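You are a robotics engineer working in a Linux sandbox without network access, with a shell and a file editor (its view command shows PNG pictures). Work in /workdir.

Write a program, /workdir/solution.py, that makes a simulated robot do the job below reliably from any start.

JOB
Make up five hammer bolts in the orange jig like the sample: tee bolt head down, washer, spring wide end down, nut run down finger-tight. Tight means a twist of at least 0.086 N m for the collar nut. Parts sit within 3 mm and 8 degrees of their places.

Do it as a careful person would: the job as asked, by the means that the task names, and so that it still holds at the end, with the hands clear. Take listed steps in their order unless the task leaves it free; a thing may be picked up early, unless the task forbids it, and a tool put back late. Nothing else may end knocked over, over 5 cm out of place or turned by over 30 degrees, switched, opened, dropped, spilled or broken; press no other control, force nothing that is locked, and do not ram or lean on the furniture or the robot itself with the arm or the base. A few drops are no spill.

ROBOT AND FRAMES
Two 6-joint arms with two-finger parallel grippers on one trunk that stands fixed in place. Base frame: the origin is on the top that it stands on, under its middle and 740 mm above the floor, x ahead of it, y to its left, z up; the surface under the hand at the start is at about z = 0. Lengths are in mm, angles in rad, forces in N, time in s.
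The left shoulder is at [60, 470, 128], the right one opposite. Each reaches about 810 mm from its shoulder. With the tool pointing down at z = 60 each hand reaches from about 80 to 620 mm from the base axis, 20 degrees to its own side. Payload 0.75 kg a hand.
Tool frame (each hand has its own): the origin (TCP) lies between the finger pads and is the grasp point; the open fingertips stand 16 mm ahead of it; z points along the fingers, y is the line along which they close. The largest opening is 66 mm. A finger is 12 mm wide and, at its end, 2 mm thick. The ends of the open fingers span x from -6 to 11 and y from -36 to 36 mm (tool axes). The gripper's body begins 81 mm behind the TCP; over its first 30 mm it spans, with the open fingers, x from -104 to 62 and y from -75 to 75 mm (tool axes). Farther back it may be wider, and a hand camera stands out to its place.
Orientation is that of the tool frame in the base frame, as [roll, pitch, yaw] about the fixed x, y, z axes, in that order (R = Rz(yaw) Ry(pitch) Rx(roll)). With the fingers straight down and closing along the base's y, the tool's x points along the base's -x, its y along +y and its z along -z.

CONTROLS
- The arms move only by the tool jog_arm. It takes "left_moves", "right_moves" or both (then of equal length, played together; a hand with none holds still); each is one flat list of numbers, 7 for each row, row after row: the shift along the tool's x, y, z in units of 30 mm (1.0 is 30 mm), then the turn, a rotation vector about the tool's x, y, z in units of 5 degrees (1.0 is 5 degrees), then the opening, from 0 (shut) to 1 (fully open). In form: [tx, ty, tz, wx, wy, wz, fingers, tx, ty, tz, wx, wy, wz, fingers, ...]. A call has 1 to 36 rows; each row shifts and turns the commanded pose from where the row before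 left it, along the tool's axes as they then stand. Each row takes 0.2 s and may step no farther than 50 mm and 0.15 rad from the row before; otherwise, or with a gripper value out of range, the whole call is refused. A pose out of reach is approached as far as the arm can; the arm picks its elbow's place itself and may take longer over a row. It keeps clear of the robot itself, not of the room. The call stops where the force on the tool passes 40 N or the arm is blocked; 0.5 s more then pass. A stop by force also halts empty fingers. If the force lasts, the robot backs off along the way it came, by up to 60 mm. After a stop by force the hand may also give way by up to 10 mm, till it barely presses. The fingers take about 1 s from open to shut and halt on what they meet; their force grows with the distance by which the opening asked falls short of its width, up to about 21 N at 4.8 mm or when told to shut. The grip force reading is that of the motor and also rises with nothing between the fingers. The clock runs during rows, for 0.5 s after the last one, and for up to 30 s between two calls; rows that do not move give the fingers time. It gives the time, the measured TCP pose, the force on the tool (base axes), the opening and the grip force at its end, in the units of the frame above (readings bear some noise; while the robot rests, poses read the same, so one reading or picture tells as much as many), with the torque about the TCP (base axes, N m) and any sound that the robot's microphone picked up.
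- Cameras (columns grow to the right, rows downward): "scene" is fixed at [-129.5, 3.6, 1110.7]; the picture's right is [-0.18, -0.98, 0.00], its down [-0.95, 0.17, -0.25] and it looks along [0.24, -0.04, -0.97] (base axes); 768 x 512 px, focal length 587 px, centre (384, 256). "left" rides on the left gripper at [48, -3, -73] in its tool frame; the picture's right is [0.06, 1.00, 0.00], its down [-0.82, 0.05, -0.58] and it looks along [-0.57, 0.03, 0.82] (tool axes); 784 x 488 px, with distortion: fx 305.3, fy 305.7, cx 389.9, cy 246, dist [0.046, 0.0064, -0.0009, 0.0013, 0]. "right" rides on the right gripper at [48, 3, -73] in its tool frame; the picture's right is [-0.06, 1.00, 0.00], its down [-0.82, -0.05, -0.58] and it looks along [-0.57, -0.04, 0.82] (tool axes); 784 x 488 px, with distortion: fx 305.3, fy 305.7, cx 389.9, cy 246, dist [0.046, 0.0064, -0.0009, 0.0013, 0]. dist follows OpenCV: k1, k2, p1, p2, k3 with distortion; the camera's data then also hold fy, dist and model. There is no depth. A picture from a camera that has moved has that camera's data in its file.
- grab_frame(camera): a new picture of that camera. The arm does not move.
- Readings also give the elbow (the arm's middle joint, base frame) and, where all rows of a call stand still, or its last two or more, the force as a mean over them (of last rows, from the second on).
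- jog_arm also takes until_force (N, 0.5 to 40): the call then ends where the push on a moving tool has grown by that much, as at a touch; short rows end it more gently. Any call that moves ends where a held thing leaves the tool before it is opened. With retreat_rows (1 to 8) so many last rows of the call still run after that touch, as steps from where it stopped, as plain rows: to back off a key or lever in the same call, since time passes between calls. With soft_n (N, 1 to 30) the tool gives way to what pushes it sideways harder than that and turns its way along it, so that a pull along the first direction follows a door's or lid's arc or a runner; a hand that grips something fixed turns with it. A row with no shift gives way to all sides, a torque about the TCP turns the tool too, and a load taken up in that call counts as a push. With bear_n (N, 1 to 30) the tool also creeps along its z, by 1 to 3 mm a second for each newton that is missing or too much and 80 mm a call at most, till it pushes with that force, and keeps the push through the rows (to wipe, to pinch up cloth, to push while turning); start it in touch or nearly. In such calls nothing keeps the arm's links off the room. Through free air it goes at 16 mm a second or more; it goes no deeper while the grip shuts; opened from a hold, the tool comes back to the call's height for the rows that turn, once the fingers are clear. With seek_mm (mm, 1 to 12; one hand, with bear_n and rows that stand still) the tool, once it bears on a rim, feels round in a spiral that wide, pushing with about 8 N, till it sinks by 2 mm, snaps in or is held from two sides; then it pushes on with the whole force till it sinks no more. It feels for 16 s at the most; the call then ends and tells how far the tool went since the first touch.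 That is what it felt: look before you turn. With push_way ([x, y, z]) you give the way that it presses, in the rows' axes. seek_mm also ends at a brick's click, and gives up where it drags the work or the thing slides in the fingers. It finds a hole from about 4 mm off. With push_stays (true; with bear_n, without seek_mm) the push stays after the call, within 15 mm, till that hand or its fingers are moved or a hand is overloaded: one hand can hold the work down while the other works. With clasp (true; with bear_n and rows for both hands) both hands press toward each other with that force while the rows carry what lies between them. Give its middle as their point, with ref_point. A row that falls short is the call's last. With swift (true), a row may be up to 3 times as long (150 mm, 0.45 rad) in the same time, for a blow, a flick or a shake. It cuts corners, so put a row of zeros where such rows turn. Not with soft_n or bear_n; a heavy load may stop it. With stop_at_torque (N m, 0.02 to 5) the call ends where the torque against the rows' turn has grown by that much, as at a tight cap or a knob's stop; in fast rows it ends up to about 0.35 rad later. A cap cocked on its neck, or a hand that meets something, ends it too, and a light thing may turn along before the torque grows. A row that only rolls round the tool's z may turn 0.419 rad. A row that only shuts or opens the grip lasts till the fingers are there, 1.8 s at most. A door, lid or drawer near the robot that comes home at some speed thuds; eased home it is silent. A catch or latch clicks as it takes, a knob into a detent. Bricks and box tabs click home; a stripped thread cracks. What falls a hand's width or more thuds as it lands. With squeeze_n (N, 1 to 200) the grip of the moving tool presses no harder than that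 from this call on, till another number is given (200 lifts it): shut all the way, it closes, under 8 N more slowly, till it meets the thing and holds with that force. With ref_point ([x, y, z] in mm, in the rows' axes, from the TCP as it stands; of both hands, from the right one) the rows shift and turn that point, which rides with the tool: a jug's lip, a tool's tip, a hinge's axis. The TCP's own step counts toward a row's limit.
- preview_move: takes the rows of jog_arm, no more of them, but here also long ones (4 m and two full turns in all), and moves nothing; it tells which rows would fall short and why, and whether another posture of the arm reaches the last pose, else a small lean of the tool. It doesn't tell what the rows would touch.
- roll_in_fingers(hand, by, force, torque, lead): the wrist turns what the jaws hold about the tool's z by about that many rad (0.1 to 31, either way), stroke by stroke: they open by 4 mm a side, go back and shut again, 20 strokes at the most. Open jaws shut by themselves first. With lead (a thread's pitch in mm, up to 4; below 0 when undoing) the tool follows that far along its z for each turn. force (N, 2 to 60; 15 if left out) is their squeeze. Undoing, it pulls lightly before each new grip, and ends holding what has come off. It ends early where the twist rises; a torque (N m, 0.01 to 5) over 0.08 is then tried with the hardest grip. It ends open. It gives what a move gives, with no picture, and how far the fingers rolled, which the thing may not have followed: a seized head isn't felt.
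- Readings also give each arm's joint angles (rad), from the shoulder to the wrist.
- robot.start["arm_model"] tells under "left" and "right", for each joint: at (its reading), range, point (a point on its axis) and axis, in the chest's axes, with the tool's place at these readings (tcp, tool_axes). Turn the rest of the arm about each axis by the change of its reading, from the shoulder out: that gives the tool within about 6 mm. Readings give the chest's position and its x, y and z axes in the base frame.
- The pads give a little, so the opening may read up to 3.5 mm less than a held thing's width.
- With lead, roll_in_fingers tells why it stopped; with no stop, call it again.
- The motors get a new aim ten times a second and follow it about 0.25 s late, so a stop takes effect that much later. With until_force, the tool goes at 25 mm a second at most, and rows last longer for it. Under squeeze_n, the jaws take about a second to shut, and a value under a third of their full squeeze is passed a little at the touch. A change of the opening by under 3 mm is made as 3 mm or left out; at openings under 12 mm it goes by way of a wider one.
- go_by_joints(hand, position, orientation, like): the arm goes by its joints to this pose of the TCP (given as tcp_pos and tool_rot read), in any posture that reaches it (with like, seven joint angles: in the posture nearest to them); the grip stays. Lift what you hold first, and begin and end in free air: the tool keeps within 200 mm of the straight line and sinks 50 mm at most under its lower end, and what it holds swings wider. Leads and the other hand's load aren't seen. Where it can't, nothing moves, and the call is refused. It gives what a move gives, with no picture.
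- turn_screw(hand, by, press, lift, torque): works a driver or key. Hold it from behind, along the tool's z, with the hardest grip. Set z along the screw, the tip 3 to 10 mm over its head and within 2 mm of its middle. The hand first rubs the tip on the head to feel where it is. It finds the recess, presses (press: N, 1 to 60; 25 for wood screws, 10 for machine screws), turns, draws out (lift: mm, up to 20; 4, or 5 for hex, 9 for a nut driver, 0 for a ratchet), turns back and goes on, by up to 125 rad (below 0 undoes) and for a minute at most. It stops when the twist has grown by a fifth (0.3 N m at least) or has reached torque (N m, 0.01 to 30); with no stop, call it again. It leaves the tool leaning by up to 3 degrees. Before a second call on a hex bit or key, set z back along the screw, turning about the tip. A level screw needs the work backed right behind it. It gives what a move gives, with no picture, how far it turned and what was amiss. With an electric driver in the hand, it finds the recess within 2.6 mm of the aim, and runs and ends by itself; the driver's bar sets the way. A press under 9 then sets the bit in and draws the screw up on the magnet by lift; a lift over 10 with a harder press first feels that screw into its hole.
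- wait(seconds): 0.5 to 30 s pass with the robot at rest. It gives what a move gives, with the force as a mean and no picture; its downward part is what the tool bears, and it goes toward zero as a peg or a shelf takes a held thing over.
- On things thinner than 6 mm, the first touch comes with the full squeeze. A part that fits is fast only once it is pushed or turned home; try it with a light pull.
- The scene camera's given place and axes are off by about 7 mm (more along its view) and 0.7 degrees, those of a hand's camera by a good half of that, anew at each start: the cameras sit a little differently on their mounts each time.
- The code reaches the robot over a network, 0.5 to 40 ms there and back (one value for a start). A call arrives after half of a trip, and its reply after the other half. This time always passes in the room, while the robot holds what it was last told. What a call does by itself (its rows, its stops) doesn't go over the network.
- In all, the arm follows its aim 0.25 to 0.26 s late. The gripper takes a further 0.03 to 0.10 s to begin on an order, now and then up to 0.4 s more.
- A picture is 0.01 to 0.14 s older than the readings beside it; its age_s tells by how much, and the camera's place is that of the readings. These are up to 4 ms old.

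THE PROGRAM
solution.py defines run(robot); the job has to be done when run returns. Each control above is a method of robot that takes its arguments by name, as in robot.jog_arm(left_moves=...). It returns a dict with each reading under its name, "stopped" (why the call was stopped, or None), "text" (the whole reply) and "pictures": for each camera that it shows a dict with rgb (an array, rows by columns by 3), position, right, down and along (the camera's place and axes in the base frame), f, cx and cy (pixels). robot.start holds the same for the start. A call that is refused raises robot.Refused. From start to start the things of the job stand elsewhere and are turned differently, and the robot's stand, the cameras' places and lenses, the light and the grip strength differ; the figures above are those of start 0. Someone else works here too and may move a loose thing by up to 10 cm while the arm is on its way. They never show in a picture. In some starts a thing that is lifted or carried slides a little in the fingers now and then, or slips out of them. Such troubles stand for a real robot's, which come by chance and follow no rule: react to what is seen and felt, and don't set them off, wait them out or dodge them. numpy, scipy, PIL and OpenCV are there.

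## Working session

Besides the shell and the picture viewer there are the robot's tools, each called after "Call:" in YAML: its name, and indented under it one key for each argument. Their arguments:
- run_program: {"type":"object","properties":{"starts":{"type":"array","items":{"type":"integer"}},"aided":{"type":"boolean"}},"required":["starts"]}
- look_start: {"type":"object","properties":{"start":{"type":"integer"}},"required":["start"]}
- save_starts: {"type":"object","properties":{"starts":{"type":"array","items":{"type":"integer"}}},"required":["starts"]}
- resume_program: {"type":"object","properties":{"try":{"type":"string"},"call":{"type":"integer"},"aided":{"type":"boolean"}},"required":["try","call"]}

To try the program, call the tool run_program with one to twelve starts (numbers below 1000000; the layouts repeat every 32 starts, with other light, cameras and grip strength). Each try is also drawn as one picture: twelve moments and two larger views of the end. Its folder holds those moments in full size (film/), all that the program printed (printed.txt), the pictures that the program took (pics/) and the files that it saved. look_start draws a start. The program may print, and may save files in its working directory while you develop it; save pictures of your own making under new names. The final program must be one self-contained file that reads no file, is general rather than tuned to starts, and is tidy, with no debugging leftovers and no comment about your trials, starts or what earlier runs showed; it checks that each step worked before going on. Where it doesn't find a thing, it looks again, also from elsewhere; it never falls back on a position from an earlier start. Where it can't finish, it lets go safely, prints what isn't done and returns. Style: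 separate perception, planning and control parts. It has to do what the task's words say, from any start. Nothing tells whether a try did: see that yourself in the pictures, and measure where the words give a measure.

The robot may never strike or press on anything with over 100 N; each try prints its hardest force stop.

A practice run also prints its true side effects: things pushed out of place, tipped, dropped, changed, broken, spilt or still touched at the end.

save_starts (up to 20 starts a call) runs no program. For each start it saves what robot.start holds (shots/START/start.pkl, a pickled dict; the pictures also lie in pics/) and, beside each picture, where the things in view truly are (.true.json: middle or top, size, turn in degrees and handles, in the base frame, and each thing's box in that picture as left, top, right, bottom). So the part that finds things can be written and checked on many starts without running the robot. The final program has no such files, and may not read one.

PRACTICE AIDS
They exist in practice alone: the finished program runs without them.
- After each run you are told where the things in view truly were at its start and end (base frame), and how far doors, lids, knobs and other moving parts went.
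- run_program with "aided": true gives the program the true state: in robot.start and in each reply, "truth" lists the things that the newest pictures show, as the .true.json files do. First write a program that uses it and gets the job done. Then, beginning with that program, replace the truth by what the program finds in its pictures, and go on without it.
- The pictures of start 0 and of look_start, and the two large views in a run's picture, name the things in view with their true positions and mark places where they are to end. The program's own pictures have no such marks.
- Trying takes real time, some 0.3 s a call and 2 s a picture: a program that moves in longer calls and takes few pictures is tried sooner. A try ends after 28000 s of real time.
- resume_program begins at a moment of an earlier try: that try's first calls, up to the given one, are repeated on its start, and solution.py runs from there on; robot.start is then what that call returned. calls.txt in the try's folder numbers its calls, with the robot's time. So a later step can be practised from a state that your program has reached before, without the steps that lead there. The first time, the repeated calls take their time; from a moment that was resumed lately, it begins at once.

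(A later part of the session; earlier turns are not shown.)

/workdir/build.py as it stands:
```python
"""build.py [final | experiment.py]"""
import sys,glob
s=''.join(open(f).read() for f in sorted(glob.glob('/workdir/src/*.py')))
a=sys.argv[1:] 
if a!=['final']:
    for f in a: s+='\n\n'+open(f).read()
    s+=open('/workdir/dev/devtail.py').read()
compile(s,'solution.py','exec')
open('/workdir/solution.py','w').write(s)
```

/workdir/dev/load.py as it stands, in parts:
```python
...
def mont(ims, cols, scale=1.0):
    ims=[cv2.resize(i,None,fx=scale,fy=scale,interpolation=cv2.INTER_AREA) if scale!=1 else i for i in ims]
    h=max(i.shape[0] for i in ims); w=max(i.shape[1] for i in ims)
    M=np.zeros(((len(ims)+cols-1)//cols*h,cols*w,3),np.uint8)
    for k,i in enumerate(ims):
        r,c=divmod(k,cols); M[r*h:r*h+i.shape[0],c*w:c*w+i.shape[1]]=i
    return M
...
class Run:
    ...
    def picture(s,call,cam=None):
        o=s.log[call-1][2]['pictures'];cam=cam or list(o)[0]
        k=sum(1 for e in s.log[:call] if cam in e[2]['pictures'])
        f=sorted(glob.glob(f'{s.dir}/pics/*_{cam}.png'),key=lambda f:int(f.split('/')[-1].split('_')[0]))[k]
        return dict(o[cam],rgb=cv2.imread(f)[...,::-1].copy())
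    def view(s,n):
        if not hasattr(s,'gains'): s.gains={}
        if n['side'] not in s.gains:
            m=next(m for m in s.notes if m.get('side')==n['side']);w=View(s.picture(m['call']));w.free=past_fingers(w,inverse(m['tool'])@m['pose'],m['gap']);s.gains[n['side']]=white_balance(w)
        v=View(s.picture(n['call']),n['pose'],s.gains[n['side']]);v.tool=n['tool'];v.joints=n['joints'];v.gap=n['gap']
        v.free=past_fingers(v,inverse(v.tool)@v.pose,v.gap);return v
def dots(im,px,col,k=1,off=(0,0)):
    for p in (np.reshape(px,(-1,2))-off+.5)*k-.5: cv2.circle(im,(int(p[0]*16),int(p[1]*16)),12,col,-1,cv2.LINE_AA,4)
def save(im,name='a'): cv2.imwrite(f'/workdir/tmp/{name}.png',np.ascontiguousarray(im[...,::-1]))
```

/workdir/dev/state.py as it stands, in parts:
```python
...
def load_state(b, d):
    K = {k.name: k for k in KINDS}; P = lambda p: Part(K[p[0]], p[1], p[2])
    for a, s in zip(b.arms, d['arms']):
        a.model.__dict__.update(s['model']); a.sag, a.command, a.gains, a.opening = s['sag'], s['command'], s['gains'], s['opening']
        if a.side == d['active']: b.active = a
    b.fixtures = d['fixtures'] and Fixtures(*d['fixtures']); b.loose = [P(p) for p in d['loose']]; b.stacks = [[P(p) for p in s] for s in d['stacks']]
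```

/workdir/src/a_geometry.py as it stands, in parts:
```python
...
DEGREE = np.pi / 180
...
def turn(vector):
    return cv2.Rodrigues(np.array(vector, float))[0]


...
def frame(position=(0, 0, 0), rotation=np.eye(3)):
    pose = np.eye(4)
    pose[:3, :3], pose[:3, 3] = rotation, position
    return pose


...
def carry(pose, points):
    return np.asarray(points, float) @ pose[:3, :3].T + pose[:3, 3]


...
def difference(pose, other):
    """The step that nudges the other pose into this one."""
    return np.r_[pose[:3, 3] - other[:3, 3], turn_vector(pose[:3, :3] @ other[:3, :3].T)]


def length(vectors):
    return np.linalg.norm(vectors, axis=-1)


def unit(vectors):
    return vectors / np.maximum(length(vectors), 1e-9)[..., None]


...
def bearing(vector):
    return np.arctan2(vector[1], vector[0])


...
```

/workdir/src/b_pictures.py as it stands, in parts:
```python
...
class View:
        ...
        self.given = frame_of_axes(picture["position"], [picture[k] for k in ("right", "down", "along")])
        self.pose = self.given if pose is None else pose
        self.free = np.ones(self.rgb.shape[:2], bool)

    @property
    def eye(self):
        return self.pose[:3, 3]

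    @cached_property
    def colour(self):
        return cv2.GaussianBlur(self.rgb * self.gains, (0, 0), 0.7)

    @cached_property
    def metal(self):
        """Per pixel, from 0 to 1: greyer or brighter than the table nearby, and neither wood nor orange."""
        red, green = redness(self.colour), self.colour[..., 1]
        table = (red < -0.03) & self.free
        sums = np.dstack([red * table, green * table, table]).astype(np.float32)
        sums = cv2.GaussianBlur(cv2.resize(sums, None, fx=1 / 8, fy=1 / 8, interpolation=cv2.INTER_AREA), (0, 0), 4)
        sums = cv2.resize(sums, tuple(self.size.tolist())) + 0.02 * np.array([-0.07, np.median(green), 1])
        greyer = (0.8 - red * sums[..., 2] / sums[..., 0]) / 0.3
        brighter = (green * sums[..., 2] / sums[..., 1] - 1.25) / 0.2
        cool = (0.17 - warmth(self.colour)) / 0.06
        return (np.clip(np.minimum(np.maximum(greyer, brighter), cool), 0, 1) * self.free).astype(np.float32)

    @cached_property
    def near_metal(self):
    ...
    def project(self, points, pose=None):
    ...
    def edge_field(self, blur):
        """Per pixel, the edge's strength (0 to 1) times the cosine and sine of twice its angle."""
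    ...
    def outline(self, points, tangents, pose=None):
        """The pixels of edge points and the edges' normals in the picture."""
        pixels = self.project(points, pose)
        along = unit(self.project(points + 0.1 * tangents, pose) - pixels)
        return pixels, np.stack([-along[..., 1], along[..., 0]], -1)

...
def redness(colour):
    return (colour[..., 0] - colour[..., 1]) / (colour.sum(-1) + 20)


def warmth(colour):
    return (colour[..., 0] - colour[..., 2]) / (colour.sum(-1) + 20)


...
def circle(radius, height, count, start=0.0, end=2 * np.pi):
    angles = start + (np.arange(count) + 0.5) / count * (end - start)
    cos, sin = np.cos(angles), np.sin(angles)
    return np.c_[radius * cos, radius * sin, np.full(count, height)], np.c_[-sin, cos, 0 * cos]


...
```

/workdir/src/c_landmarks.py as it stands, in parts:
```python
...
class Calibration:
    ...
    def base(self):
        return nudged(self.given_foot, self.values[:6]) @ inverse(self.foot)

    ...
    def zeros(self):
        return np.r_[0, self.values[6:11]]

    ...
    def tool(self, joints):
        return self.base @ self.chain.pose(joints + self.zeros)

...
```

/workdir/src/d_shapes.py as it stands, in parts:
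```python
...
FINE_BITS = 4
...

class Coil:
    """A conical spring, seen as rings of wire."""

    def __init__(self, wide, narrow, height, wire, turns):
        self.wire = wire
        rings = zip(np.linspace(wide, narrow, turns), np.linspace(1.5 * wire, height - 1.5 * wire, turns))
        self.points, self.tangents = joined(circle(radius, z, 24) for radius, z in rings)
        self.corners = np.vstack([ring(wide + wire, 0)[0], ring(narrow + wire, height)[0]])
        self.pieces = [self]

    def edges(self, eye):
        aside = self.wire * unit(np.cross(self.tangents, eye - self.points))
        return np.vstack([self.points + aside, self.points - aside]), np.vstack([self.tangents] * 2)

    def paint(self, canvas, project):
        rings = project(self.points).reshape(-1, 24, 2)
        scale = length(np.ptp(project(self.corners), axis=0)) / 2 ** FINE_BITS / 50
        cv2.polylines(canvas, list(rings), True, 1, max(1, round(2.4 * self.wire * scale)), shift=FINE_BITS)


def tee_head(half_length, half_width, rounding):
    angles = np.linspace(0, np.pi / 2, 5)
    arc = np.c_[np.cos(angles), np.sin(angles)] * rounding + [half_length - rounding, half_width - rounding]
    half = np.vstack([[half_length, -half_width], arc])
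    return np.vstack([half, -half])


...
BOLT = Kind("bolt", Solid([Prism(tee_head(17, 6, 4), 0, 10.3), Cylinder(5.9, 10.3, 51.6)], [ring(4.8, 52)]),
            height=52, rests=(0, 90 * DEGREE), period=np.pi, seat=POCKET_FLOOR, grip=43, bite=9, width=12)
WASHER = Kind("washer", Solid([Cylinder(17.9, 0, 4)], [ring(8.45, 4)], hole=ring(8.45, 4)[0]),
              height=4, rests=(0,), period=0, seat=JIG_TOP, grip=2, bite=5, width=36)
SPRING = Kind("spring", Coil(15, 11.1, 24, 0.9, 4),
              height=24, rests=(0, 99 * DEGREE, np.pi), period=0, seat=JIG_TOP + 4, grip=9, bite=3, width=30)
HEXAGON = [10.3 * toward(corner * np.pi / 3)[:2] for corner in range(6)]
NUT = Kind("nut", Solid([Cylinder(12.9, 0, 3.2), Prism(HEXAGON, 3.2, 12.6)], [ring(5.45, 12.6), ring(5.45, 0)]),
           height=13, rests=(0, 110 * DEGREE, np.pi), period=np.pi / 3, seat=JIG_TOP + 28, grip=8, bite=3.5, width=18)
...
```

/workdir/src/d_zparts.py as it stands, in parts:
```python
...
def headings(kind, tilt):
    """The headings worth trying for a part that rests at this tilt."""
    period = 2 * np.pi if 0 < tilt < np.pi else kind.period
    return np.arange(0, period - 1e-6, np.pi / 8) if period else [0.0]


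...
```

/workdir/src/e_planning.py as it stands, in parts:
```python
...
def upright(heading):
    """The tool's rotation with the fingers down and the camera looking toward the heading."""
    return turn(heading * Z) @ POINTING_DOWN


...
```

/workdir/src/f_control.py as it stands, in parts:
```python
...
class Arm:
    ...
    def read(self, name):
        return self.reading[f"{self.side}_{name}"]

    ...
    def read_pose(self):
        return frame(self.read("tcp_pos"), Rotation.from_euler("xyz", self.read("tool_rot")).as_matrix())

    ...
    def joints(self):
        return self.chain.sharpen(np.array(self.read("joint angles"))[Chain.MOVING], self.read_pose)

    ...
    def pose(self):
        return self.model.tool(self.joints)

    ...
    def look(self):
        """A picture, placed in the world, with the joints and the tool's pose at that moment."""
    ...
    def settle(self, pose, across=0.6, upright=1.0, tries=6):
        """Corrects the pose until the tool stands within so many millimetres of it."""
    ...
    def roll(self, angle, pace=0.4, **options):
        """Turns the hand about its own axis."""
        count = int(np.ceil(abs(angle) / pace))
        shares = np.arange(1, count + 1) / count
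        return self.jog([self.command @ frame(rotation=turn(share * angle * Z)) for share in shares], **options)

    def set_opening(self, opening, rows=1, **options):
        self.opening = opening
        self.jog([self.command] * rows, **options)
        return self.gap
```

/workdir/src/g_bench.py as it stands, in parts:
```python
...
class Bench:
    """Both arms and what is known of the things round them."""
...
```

```bash
cd /workdir && cut -c1-200 runs/012_start0/printed.txt | head -14; python3 - <<'EOF'
exec(open('/workdir/dev/load.py').read())
R=Run('012_start0')
N=[n for n in R.notes if isinstance(n['tag'],tuple) and n['tag'][1]=='nut']
ims=[R.picture(n['call'])['rgb'][60:330,230:550] for n in N]
save(mont(ims[3:],4,.9));print([(n['call'],n['tag'][0]) for n in N[3:]])
for n in N[1:]: print([(t['centre'],t['yaw'],t['tilt']) for t in n['truth'] if 'nut' in t['name'] and abs(t['centre'][0]-310)<100 and abs(t['centre'][1]+20)<200],len(n['truth']))
EOF
```

```text
168 down None [ 0.4 -0.6  0.5] [0.9, 1.4, 0.4]
170 start [ 0.4 -0.6 88.1] 17.2 lag 0.001 -0.05 [0.9, 1.4, 0.4] ([71.0, -159.0, 7.0], 128.0, 0) [-0.8 -1.3 72. ] 0.31 
172 pressed [ 0.5  0.8 83.5] 17.2 lag 0.003 0.03 [3.6, 6.1, 3.1] ([71.0, -159.0, 7.0], 128.0, 0) [-0.7  0.1 67.2] 0.27 
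174 turned [ 0.4  1.4 84.7] 17.2 lag 0.012 -0.02 [2.5, 3.8, 3.2] ([71.0, -159.0, 7.0], 128.0, 0) [ 0.8  0.8 69.9] 0.14 
181 turned [ 0.   0.  82.2] 17.2 lag 0.012 0.0 [0.4, 0.0, 0.2] ([71.0, -159.0, 7.0], 128.0, 0) [ 0.1 -0.3 66.6] 0.15 
190 turned [ 0.  -0.6 80.3] 17.2 lag 0.008 0.05 [-4.5, -9.9, -4.7] ([71.0, -159.0, 7.0], 128.0, 0) [ 0.  -0.9 64.6] 0.14 
197 turned [ 0.1  0.3 78.1] 17.2 lag 0.002 0.04 [5.8, 9.6, 4.5] ([71.0, -159.0, 7.0], 128.0, 0) [ 0.  -0.6 61.8] 0.12 
203 turned [-0.  -0.1 78.7] 17.2 lag 0.009 0.03 [-5.2, -10.5, 0.9] ([71.0, -159.0, 7.0], 128.0, 0) [ 0.  -0.5 63.6] 0.13 
210 turned [-0.   0.3 75.8] 17.2 lag 0.005 0.04 [3.8, 6.6, 1.8] ([71.0, -159.0, 7.0], 128.0, 0) [-0.   0.7 62.7] 0.15 
217 turned [-0.1  0.  75.1] 17.2 lag 0.006 0.0 [2.2, 3.5, -0.2] ([71.0, -159.0, 7.0], 128.0, 0) [-0.1 -0.2 59.4] 0.11 
225 turned [ 1.5 -0.6 77.2] 0.0 lag 0.0 -0.02 [-5.5, -9.8, -2.7] ([71.0, -159.0, 7.0], 128.0, 0) [ 1.2  0.  61.9] 0.05 stopped in row 9 (right hand): the held thing left the tool; the commanded pose i
calls 227 clock [429.9] cpu 54
Traceback (most recent call last):
[(161, 'over'), (167, 'entry'), (169, 'down'), (170, 'start'), (172, 'pressed'), (174, 'turned'), (181, 'turned'), (190, 'turned'), (197, 'turned'), (203, 'turned'), (210, 'turned'), (217, 'turned'), (225, 'turned')]
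[([381.0, -179.0, 7.0], 128.0, 0)] 16
[([381.0, -179.0, 7.0], 128.0, 0)] 16
[([381.0, -179.0, 7.0], 128.0, 0)] 16
[([381.0, -179.0, 7.0], 128.0, 0)] 16
[([381.0, -179.0, 7.0], 128.0, 0)] 16
[([381.0, -179.0, 7.0], 128.0, 0)] 16
[([381.0, -179.0, 7.0], 128.0, 0)] 16
[([381.0, -179.0, 7.0], 128.0, 0)] 16
[([381.0, -179.0, 7.0], 128.0, 0)] 16
[([381.0, -179.0, 7.0], 128.0, 0)] 16
[([381.0, -179.0, 7.0], 128.0, 0)] 16
[([381.0, -179.0, 7.0], 128.0, 0)] 16
[([381.0, -179.0, 7.0], 128.0, 0)] 16
[([381.0, -179.0, 7.0], 128.0, 0)] 16
[([381.0, -179.0, 7.0], 128.0, 0)] 16
```

View /workdir/tmp/a.png

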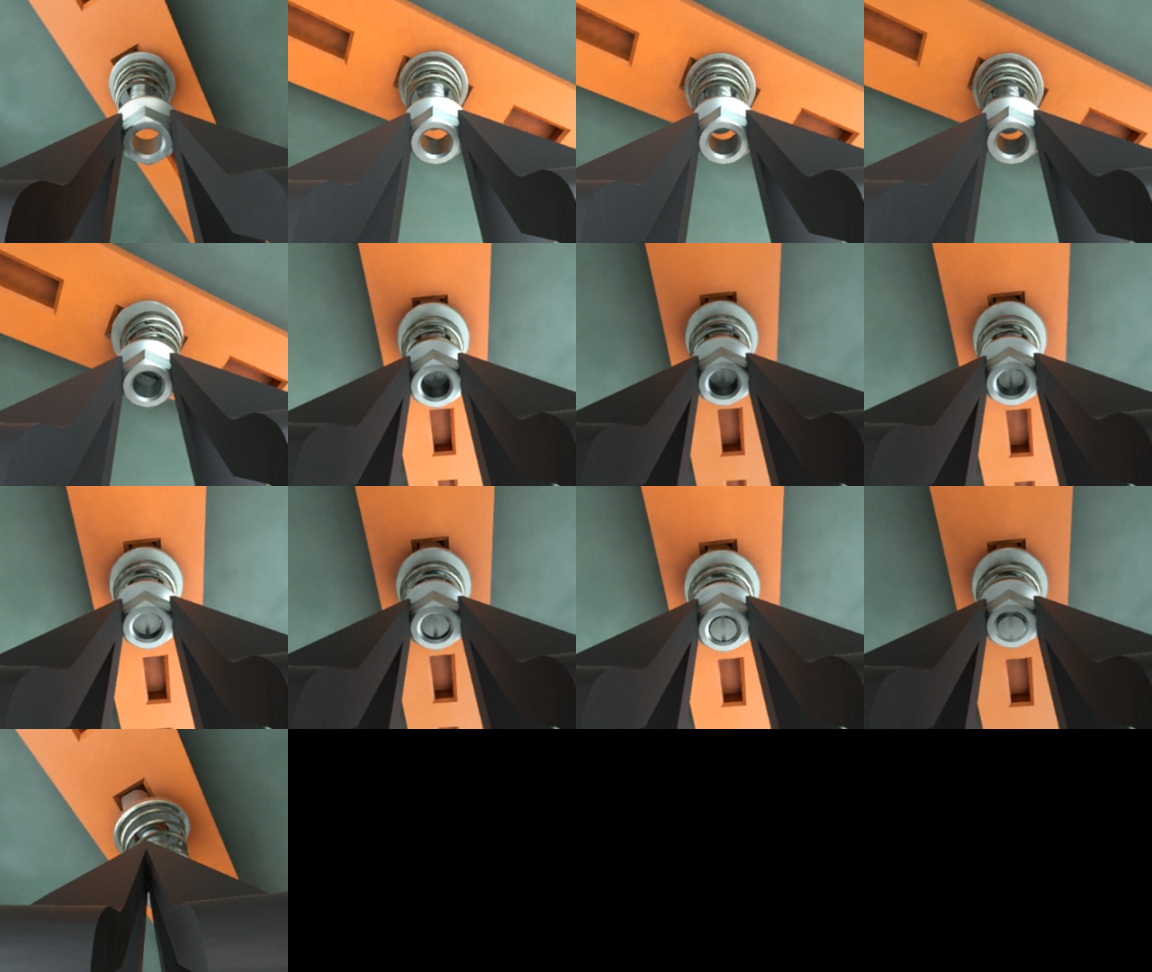

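```bash
cd /workdir && cat > tmp/base.py <<'EOF'
np.set_printoptions(precision=1, suppress=True, linewidth=200)
def resumed(robot, name, call):
    import pickle, glob
    start, log, notes = pickle.load(open(glob.glob(f'/workdir/runs/{name}')[0] + '/log.pkl', 'rb'))
    now = robot.start; robot.start = start
    b = Bench(robot); n = [n for n in notes if n['call'] == call][0]; load_state(b, n['state'])
    last = [o for nm, k, o in log[:call] if 'clock' in o][-1]
    for a in b.arms: a.reading = last
    return b, n
def lag(arm): return difference(arm.command, arm.read_pose)[3:] @ arm.read_pose[:3, 2]
EOF
cat > tmp/x4.py <<'EOF'
def run(robot):
    b, n = resumed(robot, '012_start0', 217); arm = b.arms[1]
    arm.set_opening(30); arm.roll(-5 * np.pi / 3)
    top = frame([0, 0, 73], upright(bearing(-arm.pose[:3, 0]))); arm.settle(top); print(arm.pose[:3, 3])
    arm.set_opening(0); arm.look(); q0 = arm.joints[5]
    for i in range(45):
        arm.roll(0.25 if i < 4 else 0.06)
        print(f"{arm.joints[5] - q0:.3f} {lag(arm):.3f} {arm.read('torque')[2]:.2f} {arm.gap} {arm.pose[2, 3]:.1f}", end=' | ')
        if lag(arm) > 0.12 or arm.reading['stopped'] or arm.gap > 19: break
    arm.look()
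    print(arm.reading['text'][-300:])
EOF
python3 build.py tmp/base.py tmp/x4.py; sed -n 215,219p runs/012_start0/calls.txt | cut -c1-100
```

```text
215 410.7 s jog_arm
216 414.8 s jog_arm
217 414.8 s grab_frame
218 415.9 s jog_arm
219 419.4 s jog_arm
```

Call:
resume_program:
  try: "012_start0"
  call: 217

```text
start 0: the program ran to its end; ended at 438 s after 26 calls; force stops 0; side effects: hb nut3 is still touched; picture: runs/013_start0/film.png
truly, at the start (base frame, mm): tee bolt middle [91.0, 261.0, 26.0], turned -32.0 degrees; wide washer middle [350.0, 345.0, 20.0], turned -90.0 degrees; cone spring middle [172.0, -239.0, 12.0], turned -70.0 degrees; tee bolt middle [215.0, 285.0, 32.0], turned -90.0 degrees; wide washer middle [350.0, 285.0, 20.0], turned -90.0 degrees; cone spring middle [168.0, -316.0, 12.0], turned 15.0 degrees; tee bolt middle [237.0, 94.0, 26.0], turned 165.0 degrees; wide washer middle [350.0, 225.0, 20.0], turned -90.0 degrees; cone spring middle [340.0, -375.0, 12.0], turned 51.0 degrees; tee bolt middle [275.0, 315.0, 32.0], turned -90.0 degrees; wide washer middle [410.0, 315.0, 20.0], turned -90.0 degrees; cone spring middle [288.0, -289.0, 12.0], turned 147.0 degrees; tee bolt middle [275.0, 255.0, 32.0], turned -90.0 degrees; wide washer middle [410.0, 255.0, 20.0], turned -90.0 degrees; cone spring middle [230.0, -262.0, 12.0], turned -172.0 degrees; collar nut middle [381.0, -179.0, 7.0], turned 128.0 degrees
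truly, at the end (base frame, mm): tee bolt middle [91.0, 261.0, 26.0], turned -32.0 degrees; wide washer middle [310.0, -20.0, 30.0], turned -111.0 degrees; cone spring middle [172.0, -239.0, 12.0], turned -70.0 degrees; tee bolt middle [215.0, 285.0, 32.0], turned -90.0 degrees; wide washer middle [350.0, 285.0, 20.0], turned -90.0 degrees; cone spring middle [168.0, -316.0, 12.0], turned 15.0 degrees; tee bolt middle [237.0, 94.0, 26.0], turned 165.0 degrees; wide washer middle [350.0, 225.0, 20.0], turned -90.0 degrees; cone spring middle [340.0, -375.0, 12.0], turned 51.0 degrees; tee bolt middle [310.0, -19.0, 43.0], turned -93.0 degrees; wide washer middle [410.0, 315.0, 20.0], turned -90.0 degrees; cone spring middle [288.0, -289.0, 12.0], turned 147.0 degrees; tee bolt middle [275.0, 255.0, 32.0], turned -90.0 degrees; wide washer middle [410.0, 255.0, 20.0], turned -90.0 degrees; cone spring middle [309.0, -21.0, 43.0], turned -172.0 degrees; collar nut middle [381.0, -179.0, 7.0], turned 128.0 degrees
[-0.3 -0.3 71.5]
0.236 0.007 0.06 17.2 72.6 | 0.484 0.010 0.06 17.2 73.3 | 0.741 0.003 0.05 17.2 73.5 | 0.990 0.005 0.06 17.2 73.6 | 1.051 0.006 0.13 17.2 73.6 | 1.105 0.013 0.15 17.2 73.7 | 1.166 0.010 0.21 17.2 73.6 | 1.222 0.016 0.23 17.2 73.7 | 1.279 0.019 0.29 17.2 73.7 | 1.330 0.025 0.28 17.6 74.6 | 1.396 0.020 0.27 18.0 74.8 | 1.459 0.017 0.30 18.4 74.9 | 1.518 0.018 0.21 18.4 74.7 | 1.577 0.017 0.22 18.8 74.6 | 1.643 0.012 0.14 19.2 74.6 | h: 19.2
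right_grasp_force: 21.1
right_joint angles: [1.096, 0.613, 0.0, 1.178, -0.061, 1.318, -0.949]
right_elbow: [161.1, -273.0, 339.0]
right joints allow a turn about the tool's z of: [3.84, -2.094]
chest position: [0.1, -0.2, 127.9]
chest axes: [[1.0, 0.0, 0.0], [0.0, 1.0, 0.0], [0.0, 0.0, 1.0]]
calls 26 clock [438.2] cpu 0
```

```bash
cd /workdir
python3 - <<'EOF'
exec(open('/workdir/dev/load.py').read())
ims=[]
for nm in ('011_start0','012_start0'):
  R=Run(nm)
  for n in R.notes:
    if isinstance(n['tag'],tuple) and n['tag'][1]=='spring' and n['tag'][0] in('hover','low','lifted','done'):
        v=R.view(n);P=n['tag'][2]
        if n['tag'][0]=='lifted': P=v.tool@P
        c=v.project(carry(P,12*Z)).astype(int)
        ims.append(cv2.resize(v.rgb[c[1]-65:c[1]+65,c[0]-65:c[0]+65],None,fx=2.5,fy=2.5,interpolation=cv2.INTER_CUBIC))
save(mont(ims,4))
EOF
```

```text
(no output)
```

View /workdir/tmp/a.png

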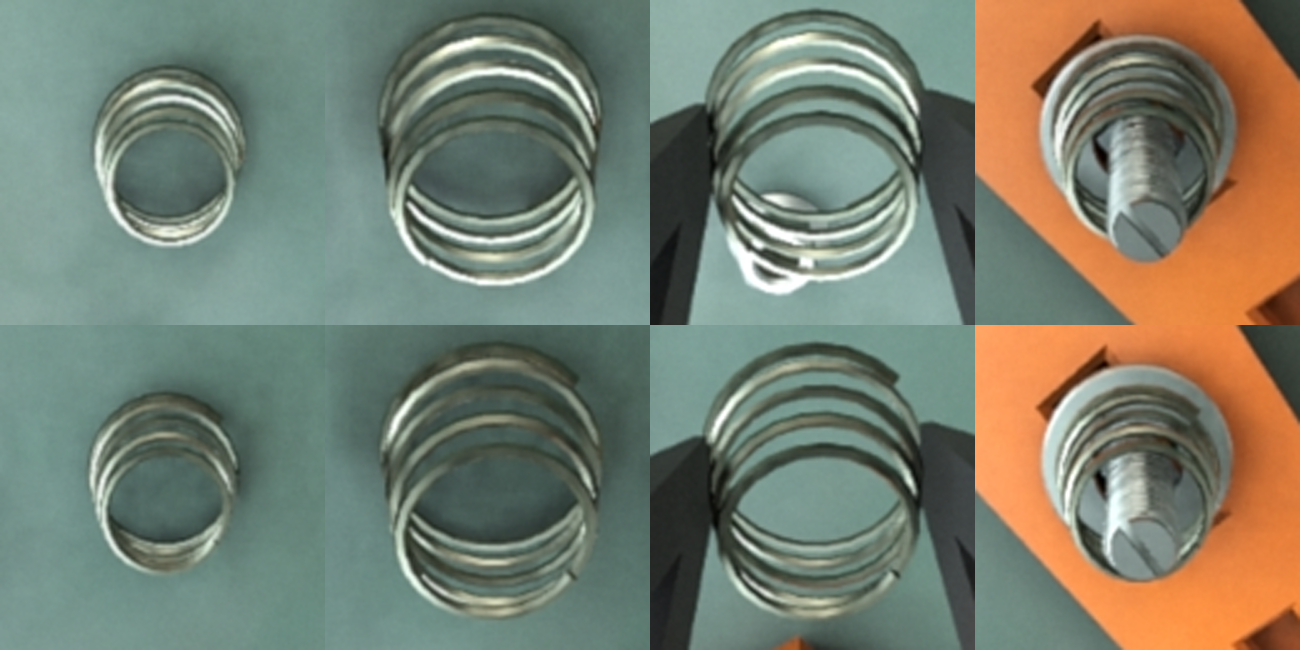

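```bash
cd /workdir && cat > tmp/t15.py <<'EOF'
exec(open('/workdir/dev/load.py').read())
from scipy.optimize import minimize
D=[]
for nm,yaw in (('011_start0',51),('012_start0',147)):
  R=Run(nm);N=[n for n in R.notes if isinstance(n['tag'],tuple) and n['tag'][1]=='spring' and n['tag'][0] in('hover','low')]
  D.append(([R.view(n) for n in N],N[1]['tag'][2][:3,3]*[1,1,0],yaw*DEGREE))
def helix(p,s,n=260):
    ph,N,r0,r1,a,w,H,b,m=p;t=np.linspace(0,1,n);an=ph+s*2*np.pi*N*t
    u=np.clip((t*N-a)/(N-a-b),0,1); r=r0+(r1-r0)*(m*u+(1-m)*t)
    P=np.c_[r*np.cos(an),r*np.sin(an),w+(H-2*w)*u];return P,unit(np.gradient(P,axis=0))
def bil(F,px): return cv2.remap(F,px[None,:,0].astype(np.float32),px[None,:,1].astype(np.float32),cv2.INTER_LINEAR)[0]
def score(x,s,blur):
    P,T=helix(x[:9],s);tot=0
    for k,(V,c,yaw) in enumerate(D):
        pose=frame(c+[*x[9+2*k:11+2*k],0],turn(yaw*Z));Q=carry(pose,P);U=T@pose[:3,:3].T
        for v in V:
            a=x[5]*unit(np.cross(U,v.eye-Q));px,n=v.outline(np.vstack([Q+a,Q-a]),np.vstack([U,U]))
            f=bil(v.edge_field(blur),px);tot+=(f[:,0]*(n[:,0]**2-n[:,1]**2)+f[:,1]*2*n[:,0]*n[:,1]).mean()
    return -tot/4
res=[]
for s in (1,-1):
  for N in (4,4.25,4.5,4.75,5):
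    for ph in (0,np.pi/2,np.pi,-np.pi/2):
        x=np.array([ph,N,15,11.1,.5,.9,24,.5,0,0,0,0,0]);sc=np.array([.2,.05,.3,.3,.2,.1,.5,.2,.5,.5,.5,.5,.5])
        r=minimize(lambda d:score(x+d*sc,s,1.0),np.zeros(13),method='Powell',options=dict(maxfev=500));res.append((r.fun,s,x+r.x*sc))
res.sort(key=lambda r:r[0])
for f,s,x in res[:5]:
    r=minimize(lambda d:score(x+d*sc,s,.6),np.zeros(13),method='Powell',options=dict(maxfev=3000));print(round(r.fun,3),s,x+r.x*sc)
    if f==res[0][0]: best=(s,x+r.x*sc)
s,x=best;ims=[]
for k,(V,c,yaw) in enumerate(D):
    pose=frame(c+[*x[9+2*k:11+2*k],0],turn(yaw*Z));v=V[1];cc=v.project(c+12*Z).astype(int)-60
    im=cv2.resize(v.rgb[cc[1]:cc[1]+120,cc[0]:cc[0]+120],None,fx=5,fy=5,interpolation=cv2.INTER_CUBIC);dots(im,v.project(carry(pose,helix(x[:9],s)[0])),(255,0,0),5,cc);ims.append(im)
save(mont(ims,2))
EOF
python3 tmp/t15.py
```

```text
-0.66 -1 [ 3.32  4.12 15.74 10.73  0.47  0.   23.81  1.3   0.65 -1.02  0.47 -0.    0.28]
-0.662 -1 [-1.81  4.33 16.28 10.75  0.7  -0.01 23.51  1.39  0.56 -0.52  0.46  0.14  0.34]
-0.663 -1 [ 9.44  4.03 15.14 10.74  0.62 -0.   23.31  0.98  0.44 -0.53  0.61 -0.29  0.35]
-0.654 1 [-2.39  4.42 14.98 10.58 -0.05 -0.   24.29  0.84 -0.55 -0.45 -0.36 -0.27 -0.16]
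-0.653 1 [-1.02  4.05 15.9  10.75  0.5   0.   24.34  0.71 -0.22 -0.48 -0.23  0.26  0.04]
```

```bash
cd /workdir && python3 - <<'EOF'
s=open('tmp/t15.py').read()
a=s.index("def score(");b=s.index("res=[]")
s=s[:a]+'''
K=4
def crop(v,c):
    cc=v.project(c+12*Z).astype(int)-60;col=cv2.resize(v.rgb[cc[1]:cc[1]+120,cc[0]:cc[0]+120]*v.gains,None,fx=K,fy=K,interpolation=cv2.INTER_CUBIC)
    f=(col[...,1]-col[...,2])*1.0+ (col[...,0]-col[...,2])*0;g=(col[...,0]-col[...,2])/(col.sum(2)+20)
    g=cv2.GaussianBlur(g,(0,0),2);bg=np.median(g);return cc,np.clip((g-bg)/.035,0,1)*cv2.resize(v.free[cc[1]:cc[1]+120,cc[0]:cc[0]+120]*1.0,None,fx=K,fy=K)
CR=[[crop(v,c) for v in V] for V,c,yaw in D]
def score(x,s,blur):
    P,T=helix(x[:9],s);tot=0
    for k,(V,c,yaw) in enumerate(D):
        pose=frame(c+[*x[9+2*k:11+2*k],0],turn(yaw*Z));Q=carry(pose,P)
        for v,(cc,g) in zip(V,CR[k]):
            can=np.zeros(g.shape,np.uint8);th=2*1.0*K*v.focal[0]/((c+12*Z-v.eye)@v.pose[:3,2])
            cv2.polylines(can,[np.int32(((v.project(Q)-cc+.5)*K-.5)*16)],False,255,int(round(th)),cv2.LINE_AA,4);can=can/255.
            tot+=(can*g).sum()/np.maximum(can,g).sum()
    return -tot/4
'''+s[b:]
s=s.replace("for N in (4,4.25,4.5,4.75,5):","for N in (4.25,4.75):").replace("maxfev=500","maxfev=350").replace("res[:5]","res[:3]").replace("maxfev=3000","maxfev=1500")
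s=s.replace("save(mont(ims,2))","ims+=[np.dstack([np.uint8(c[1][1]*255)]*3) for c in CR]\nsave(mont(ims,2,.8))")
open('tmp/t15.py','w').write(s)
EOF
time python3 tmp/t15.py
```

```text
-0.809 1 [ 6.37  4.75 15.1  10.77  0.56  0.72 24.04  0.51  0.19 -0.51  0.03 -0.03  0.38]
-0.809 1 [ 0.1   4.76 15.1  10.75  0.56  0.76 24.08  0.51  0.18 -0.51  0.03 -0.04  0.4 ]
-0.809 1 [12.69  4.76 15.1  10.76  0.55  0.68 23.92  0.52  0.19 -0.48  0.05 -0.02  0.41]
real	1m29.561s
user	1m29.095s
sys	0m0.159s
```

View /workdir/tmp/a.png

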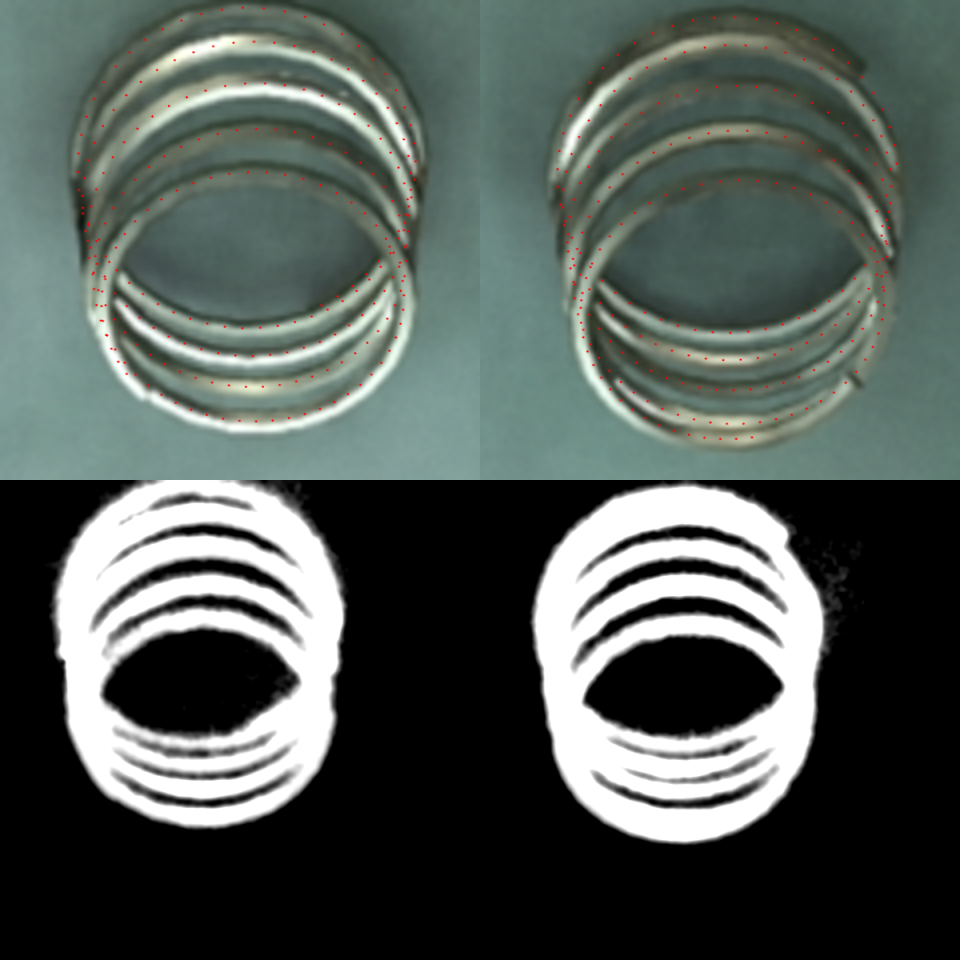

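```bash
cd /workdir && python3 - <<'EOF'
p='src/d_shapes.py';s=open(p).read()
a=s.index("class Coil:");b=s.index("def tee_head")
s=s[:a]+'''class Coil:
    """A conical spring whose wire lies flat for half a turn at either end."""

    def __init__(self, wide, narrow, height, wire, turns):
        self.wire = wire
        wound = np.linspace(0, turns, int(24 * turns))
        radii, angles = np.linspace(wide, narrow, len(wound)), 2 * np.pi * wound
        heights = np.interp(wound, [0.5, turns - 0.5], [wire, height - wire])
        self.points = np.c_[radii * np.cos(angles), radii * np.sin(angles), heights]
        self.tangents = unit(np.gradient(self.points, axis=0))
        self.corners = np.vstack([circle(wide + wire, 0, 20)[0], circle(narrow + wire, height, 20)[0]])
        self.pieces = [self]

    def edges(self, eye):
        aside = self.wire * unit(np.cross(self.tangents, eye - self.points))
        return np.vstack([self.points + aside, self.points - aside]), np.vstack([self.tangents] * 2)

    def paint(self, canvas, project):
        scale = length(np.ptp(project(self.corners), axis=0)) / 2 ** FINE_BITS / 50
        cv2.polylines(canvas, [project(self.points)], False, 1, max(1, round(2.2 * self.wire * scale)), shift=FINE_BITS)


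'''+s[b:]
s=s.replace("Coil(15, 11.1, 24, 0.9, 4)","Coil(15.1, 10.8, 24, 0.95, 4.75)").replace("rests=(0, 99 * DEGREE, np.pi), period=0,","rests=(0, 99 * DEGREE, np.pi), period=2 * np.pi,")
open(p,'w').write(s)
p='src/d_zparts.py';s=open(p).read()
s=s.replace('''    period = 2 * np.pi if 0 < tilt < np.pi else kind.period
    return np.arange(0, period - 1e-6, np.pi / 8) if period else [0.0]''','''    if 0 < tilt < np.pi:
        return np.arange(16) * np.pi / 8
    count = {BOLT: 8, WASHER: 1, SPRING: 8, NUT: 3}[kind]
    return np.arange(count) / count * kind.period''')
open(p,'w').write(s)
p='src/b_pictures.py';s=open(p).read()
a=s.index('        """Per pixel, from 0 to 1: greyer');b=s.index("    @cached_property\n    def near_metal")
s=s[:a]+'''        """Per pixel, from 0 to 1: greyer or brighter than the table nearby, and neither wood nor orange."""
        red, warm, green = redness(self.colour), warmth(self.colour), self.colour[..., 1]
        table = (red < -0.03) & self.free
        sums = (np.dstack([red, warm, green, table]) * table[..., None]).astype(np.float32)
        sums = cv2.GaussianBlur(cv2.resize(sums, None, fx=1 / 8, fy=1 / 8, interpolation=cv2.INTER_AREA), (0, 0), 4)
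        sums = cv2.resize(sums, tuple(self.size.tolist())) + 0.02 * np.array([-0.07, -0.04, np.median(green), 1])
        table_red, table_warm, table_green = np.moveaxis(sums[..., :3] / sums[..., 3:], 2, 0)
        unlike = np.max([(0.8 - red / table_red) / 0.3, (warm - table_warm - 0.014) / 0.018,
                         (green / table_green - 1.25) / 0.2], axis=0)
        return (np.clip(np.minimum(unlike, (0.17 - warm) / 0.06), 0, 1) * self.free).astype(np.float32)

'''+s[b:]
open(p,'w').write(s)
EOF
OMP_NUM_THREADS=1 OPENBLAS_NUM_THREADS=1 python3 tmp/t14.py | cut -c1-170
```

```text
runs/010_start10 54s
  bolt 0.52/1 0.45/2 0.39/1 0.38/2 0.37/1 0.22t91?[-109, 387, 12] 0.17?[111, 216, 25] 0.18t85?[-1, 238, 8] 0.14?[241, 68, 28] (9)
  washer 0.55/0 0.52/2 0.51/1 0.47/1 0.45/1 (5)
  spring 0.60/2 0.57/1 0.51/2 0.48/1 0.47/1 0.16?[-33, -584, 12] 0.19t99?[253, -9, 14] 0.16t102?[253, -107, 11] 0.14t179?[50, -575, 18] (9)
  nut 0.61/2 0.58/1 0.53?[139, -273, 7] 0.53/1 0.48/1 0.37t109?[-54, -632, 11] 0.34t105?[130, -622, 11] 0.31t109?[218, -96, 15] 0.26t110?[289, 54, 11] (22)
runs/010_start2 46s
  bolt 0.48/1 0.43/1 0.34/1 0.34/2 0.33/2 0.24/30 0.13?[84, 219, 24] (7)
  washer 0.61/1 0.60/1 0.58/1 0.54/1 0.52/1 (5)
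  spring 0.52/2 0.47/2 0.43/1 0.37/0 0.35/1 0.24t99?[248, 31, 14] (6)
  nut 0.65/2 0.63/2 0.58/2 0.51/2 0.49/2 0.31t115?[114, 391, 10] 0.28t115?[-22, 389, 14] 0.26t114?[-109, 391, 11] 0.25t99?[113, 220, 11] (16)
runs/010_start20 59s
  bolt 0.54/2 0.46/2 0.41/1 0.41/2 0.34/2 0.32?[-107, 218, 23] 0.31?[-2, -169, 28] 0.18?[87, 218, 23] (8)
  washer 0.63/1 0.56/1 0.55/1 0.50/1 0.48/1 (5)
  spring 0.52/2 0.48/1 0.47/1 0.41/1 0.38/1 0.25?[20, -163, 15] 0.22t100?[250, 28, 14] 0.17t100?[-32, -68, 14] 0.14t100?[-32, -126, 13] (9)
  nut 0.61?[277, -132, 7] 0.55?[38, -385, 7] 0.55/1 0.52?[125, -263, 7] 0.48?[127, -214, 7] 0.28t100?[114, 220, 11] 0.28t114?[-21, 391, 9] 0.28t100?[-74, 219, 10] 0.26t11
runs/010_start25 42s
  bolt 0.49/2 0.43/3 0.37/1 0.35/3 0.28/2 0.26t90?[-309, 55, 6] 0.17?[-26, 219, 30] (7)
  washer 0.66/1 0.64/2 0.59/1 0.54/1 0.51/1 (5)
  spring 0.47/2 0.46/4 0.45/2 0.40/1 0.39/1 0.19t98?[-214, 48, 14] 0.16t98?[-213, -3, 14] (7)
  nut 0.62/2 0.59?[61, -160, 7] 0.54?[111, -378, 6] 0.54?[17, -388, 7] 0.48?[129, -294, 6] 0.33t115?[-18, 392, 8] 0.31t115?[114, 391, 9] 0.27t114?[-39, -122, 9] 0.22?[-11
runs/010_start30 48s
  bolt 0.53/1 0.50/0 0.45/2 0.40/1 0.39/1 0.19?[-261, -60, 26] 0.20t89?[-109, 390, 6] 0.17?[245, 76, 26] (8)
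  washer 0.64/2 0.60/1 0.57/14 0.56/1 0.53/1 0.19?[-33, -577, 20] (6)
  spring 0.56/1 0.50/1 0.45/2 0.43/2 0.41/2 0.32t100?[-353, -52, 14] 0.20t100?[257, 0, 13] 0.14?[282, 64, 12] (8)
  nut 0.62/1 0.59?[252, -386, 5] 0.59?[96, -382, 7] 0.57/1 0.56?[87, -256, 7] 0.30?[-59, -629, 7] 0.33t107?[130, -627, 11] 0.26t106?[98, -580, 11] 0.20t111?[120, 376, 16]
runs/010_start8 46s
  bolt 0.52/2 0.50/1 0.46/1 0.45/1 0.41/2 0.32?[-357, 47, 26] 0.27?[-107, 218, 24] 0.17?[85, 218, 24] (8)
  washer 0.74/1 0.68/1 0.63/1 0.63/1 0.57/2 (5)
  spring 0.61/1 0.58/1 0.56/1 0.48/2 0.47/0 0.19t99?[256, 30, 14] (6)
  nut 0.64?[282, -93, 9] 0.62?[179, -259, 8] 0.62/2 0.60/4 0.55/3 0.31t107?[135, -25, 12] 0.26t119?[-40, -146, 10] 0.22?[243, -64, 7] 0.24t113?[-39, 159, 10] (25)
runs/009_start22 51s
  bolt 0.42/2 0.42/1 0.39/2 0.38/1 0.31/28 0.30?[238, -80, 26] 0.23?[-360, 50, 26] 0.23?[-293, -46, 26] 0.18t89?[-360, 446, 7] (9)
  washer 0.60/1 0.54/1 0.53/1 0.50/1 0.45/1 (5)
  spring 0.56/2 0.51/1 0.45/1 0.44/2 0.42/1 0.19?[24, -163, 12] (6)
  nut 0.64?[265, -134, 6] 0.58/2 0.54/0 0.51?[152, -441, 5] 0.47/1 0.32t115?[-21, 392, 11] 0.30t103?[1, 184, 11] 0.27t99?[-21, 221, 12] 0.26t96?[-110, 220, 11] (18)
```

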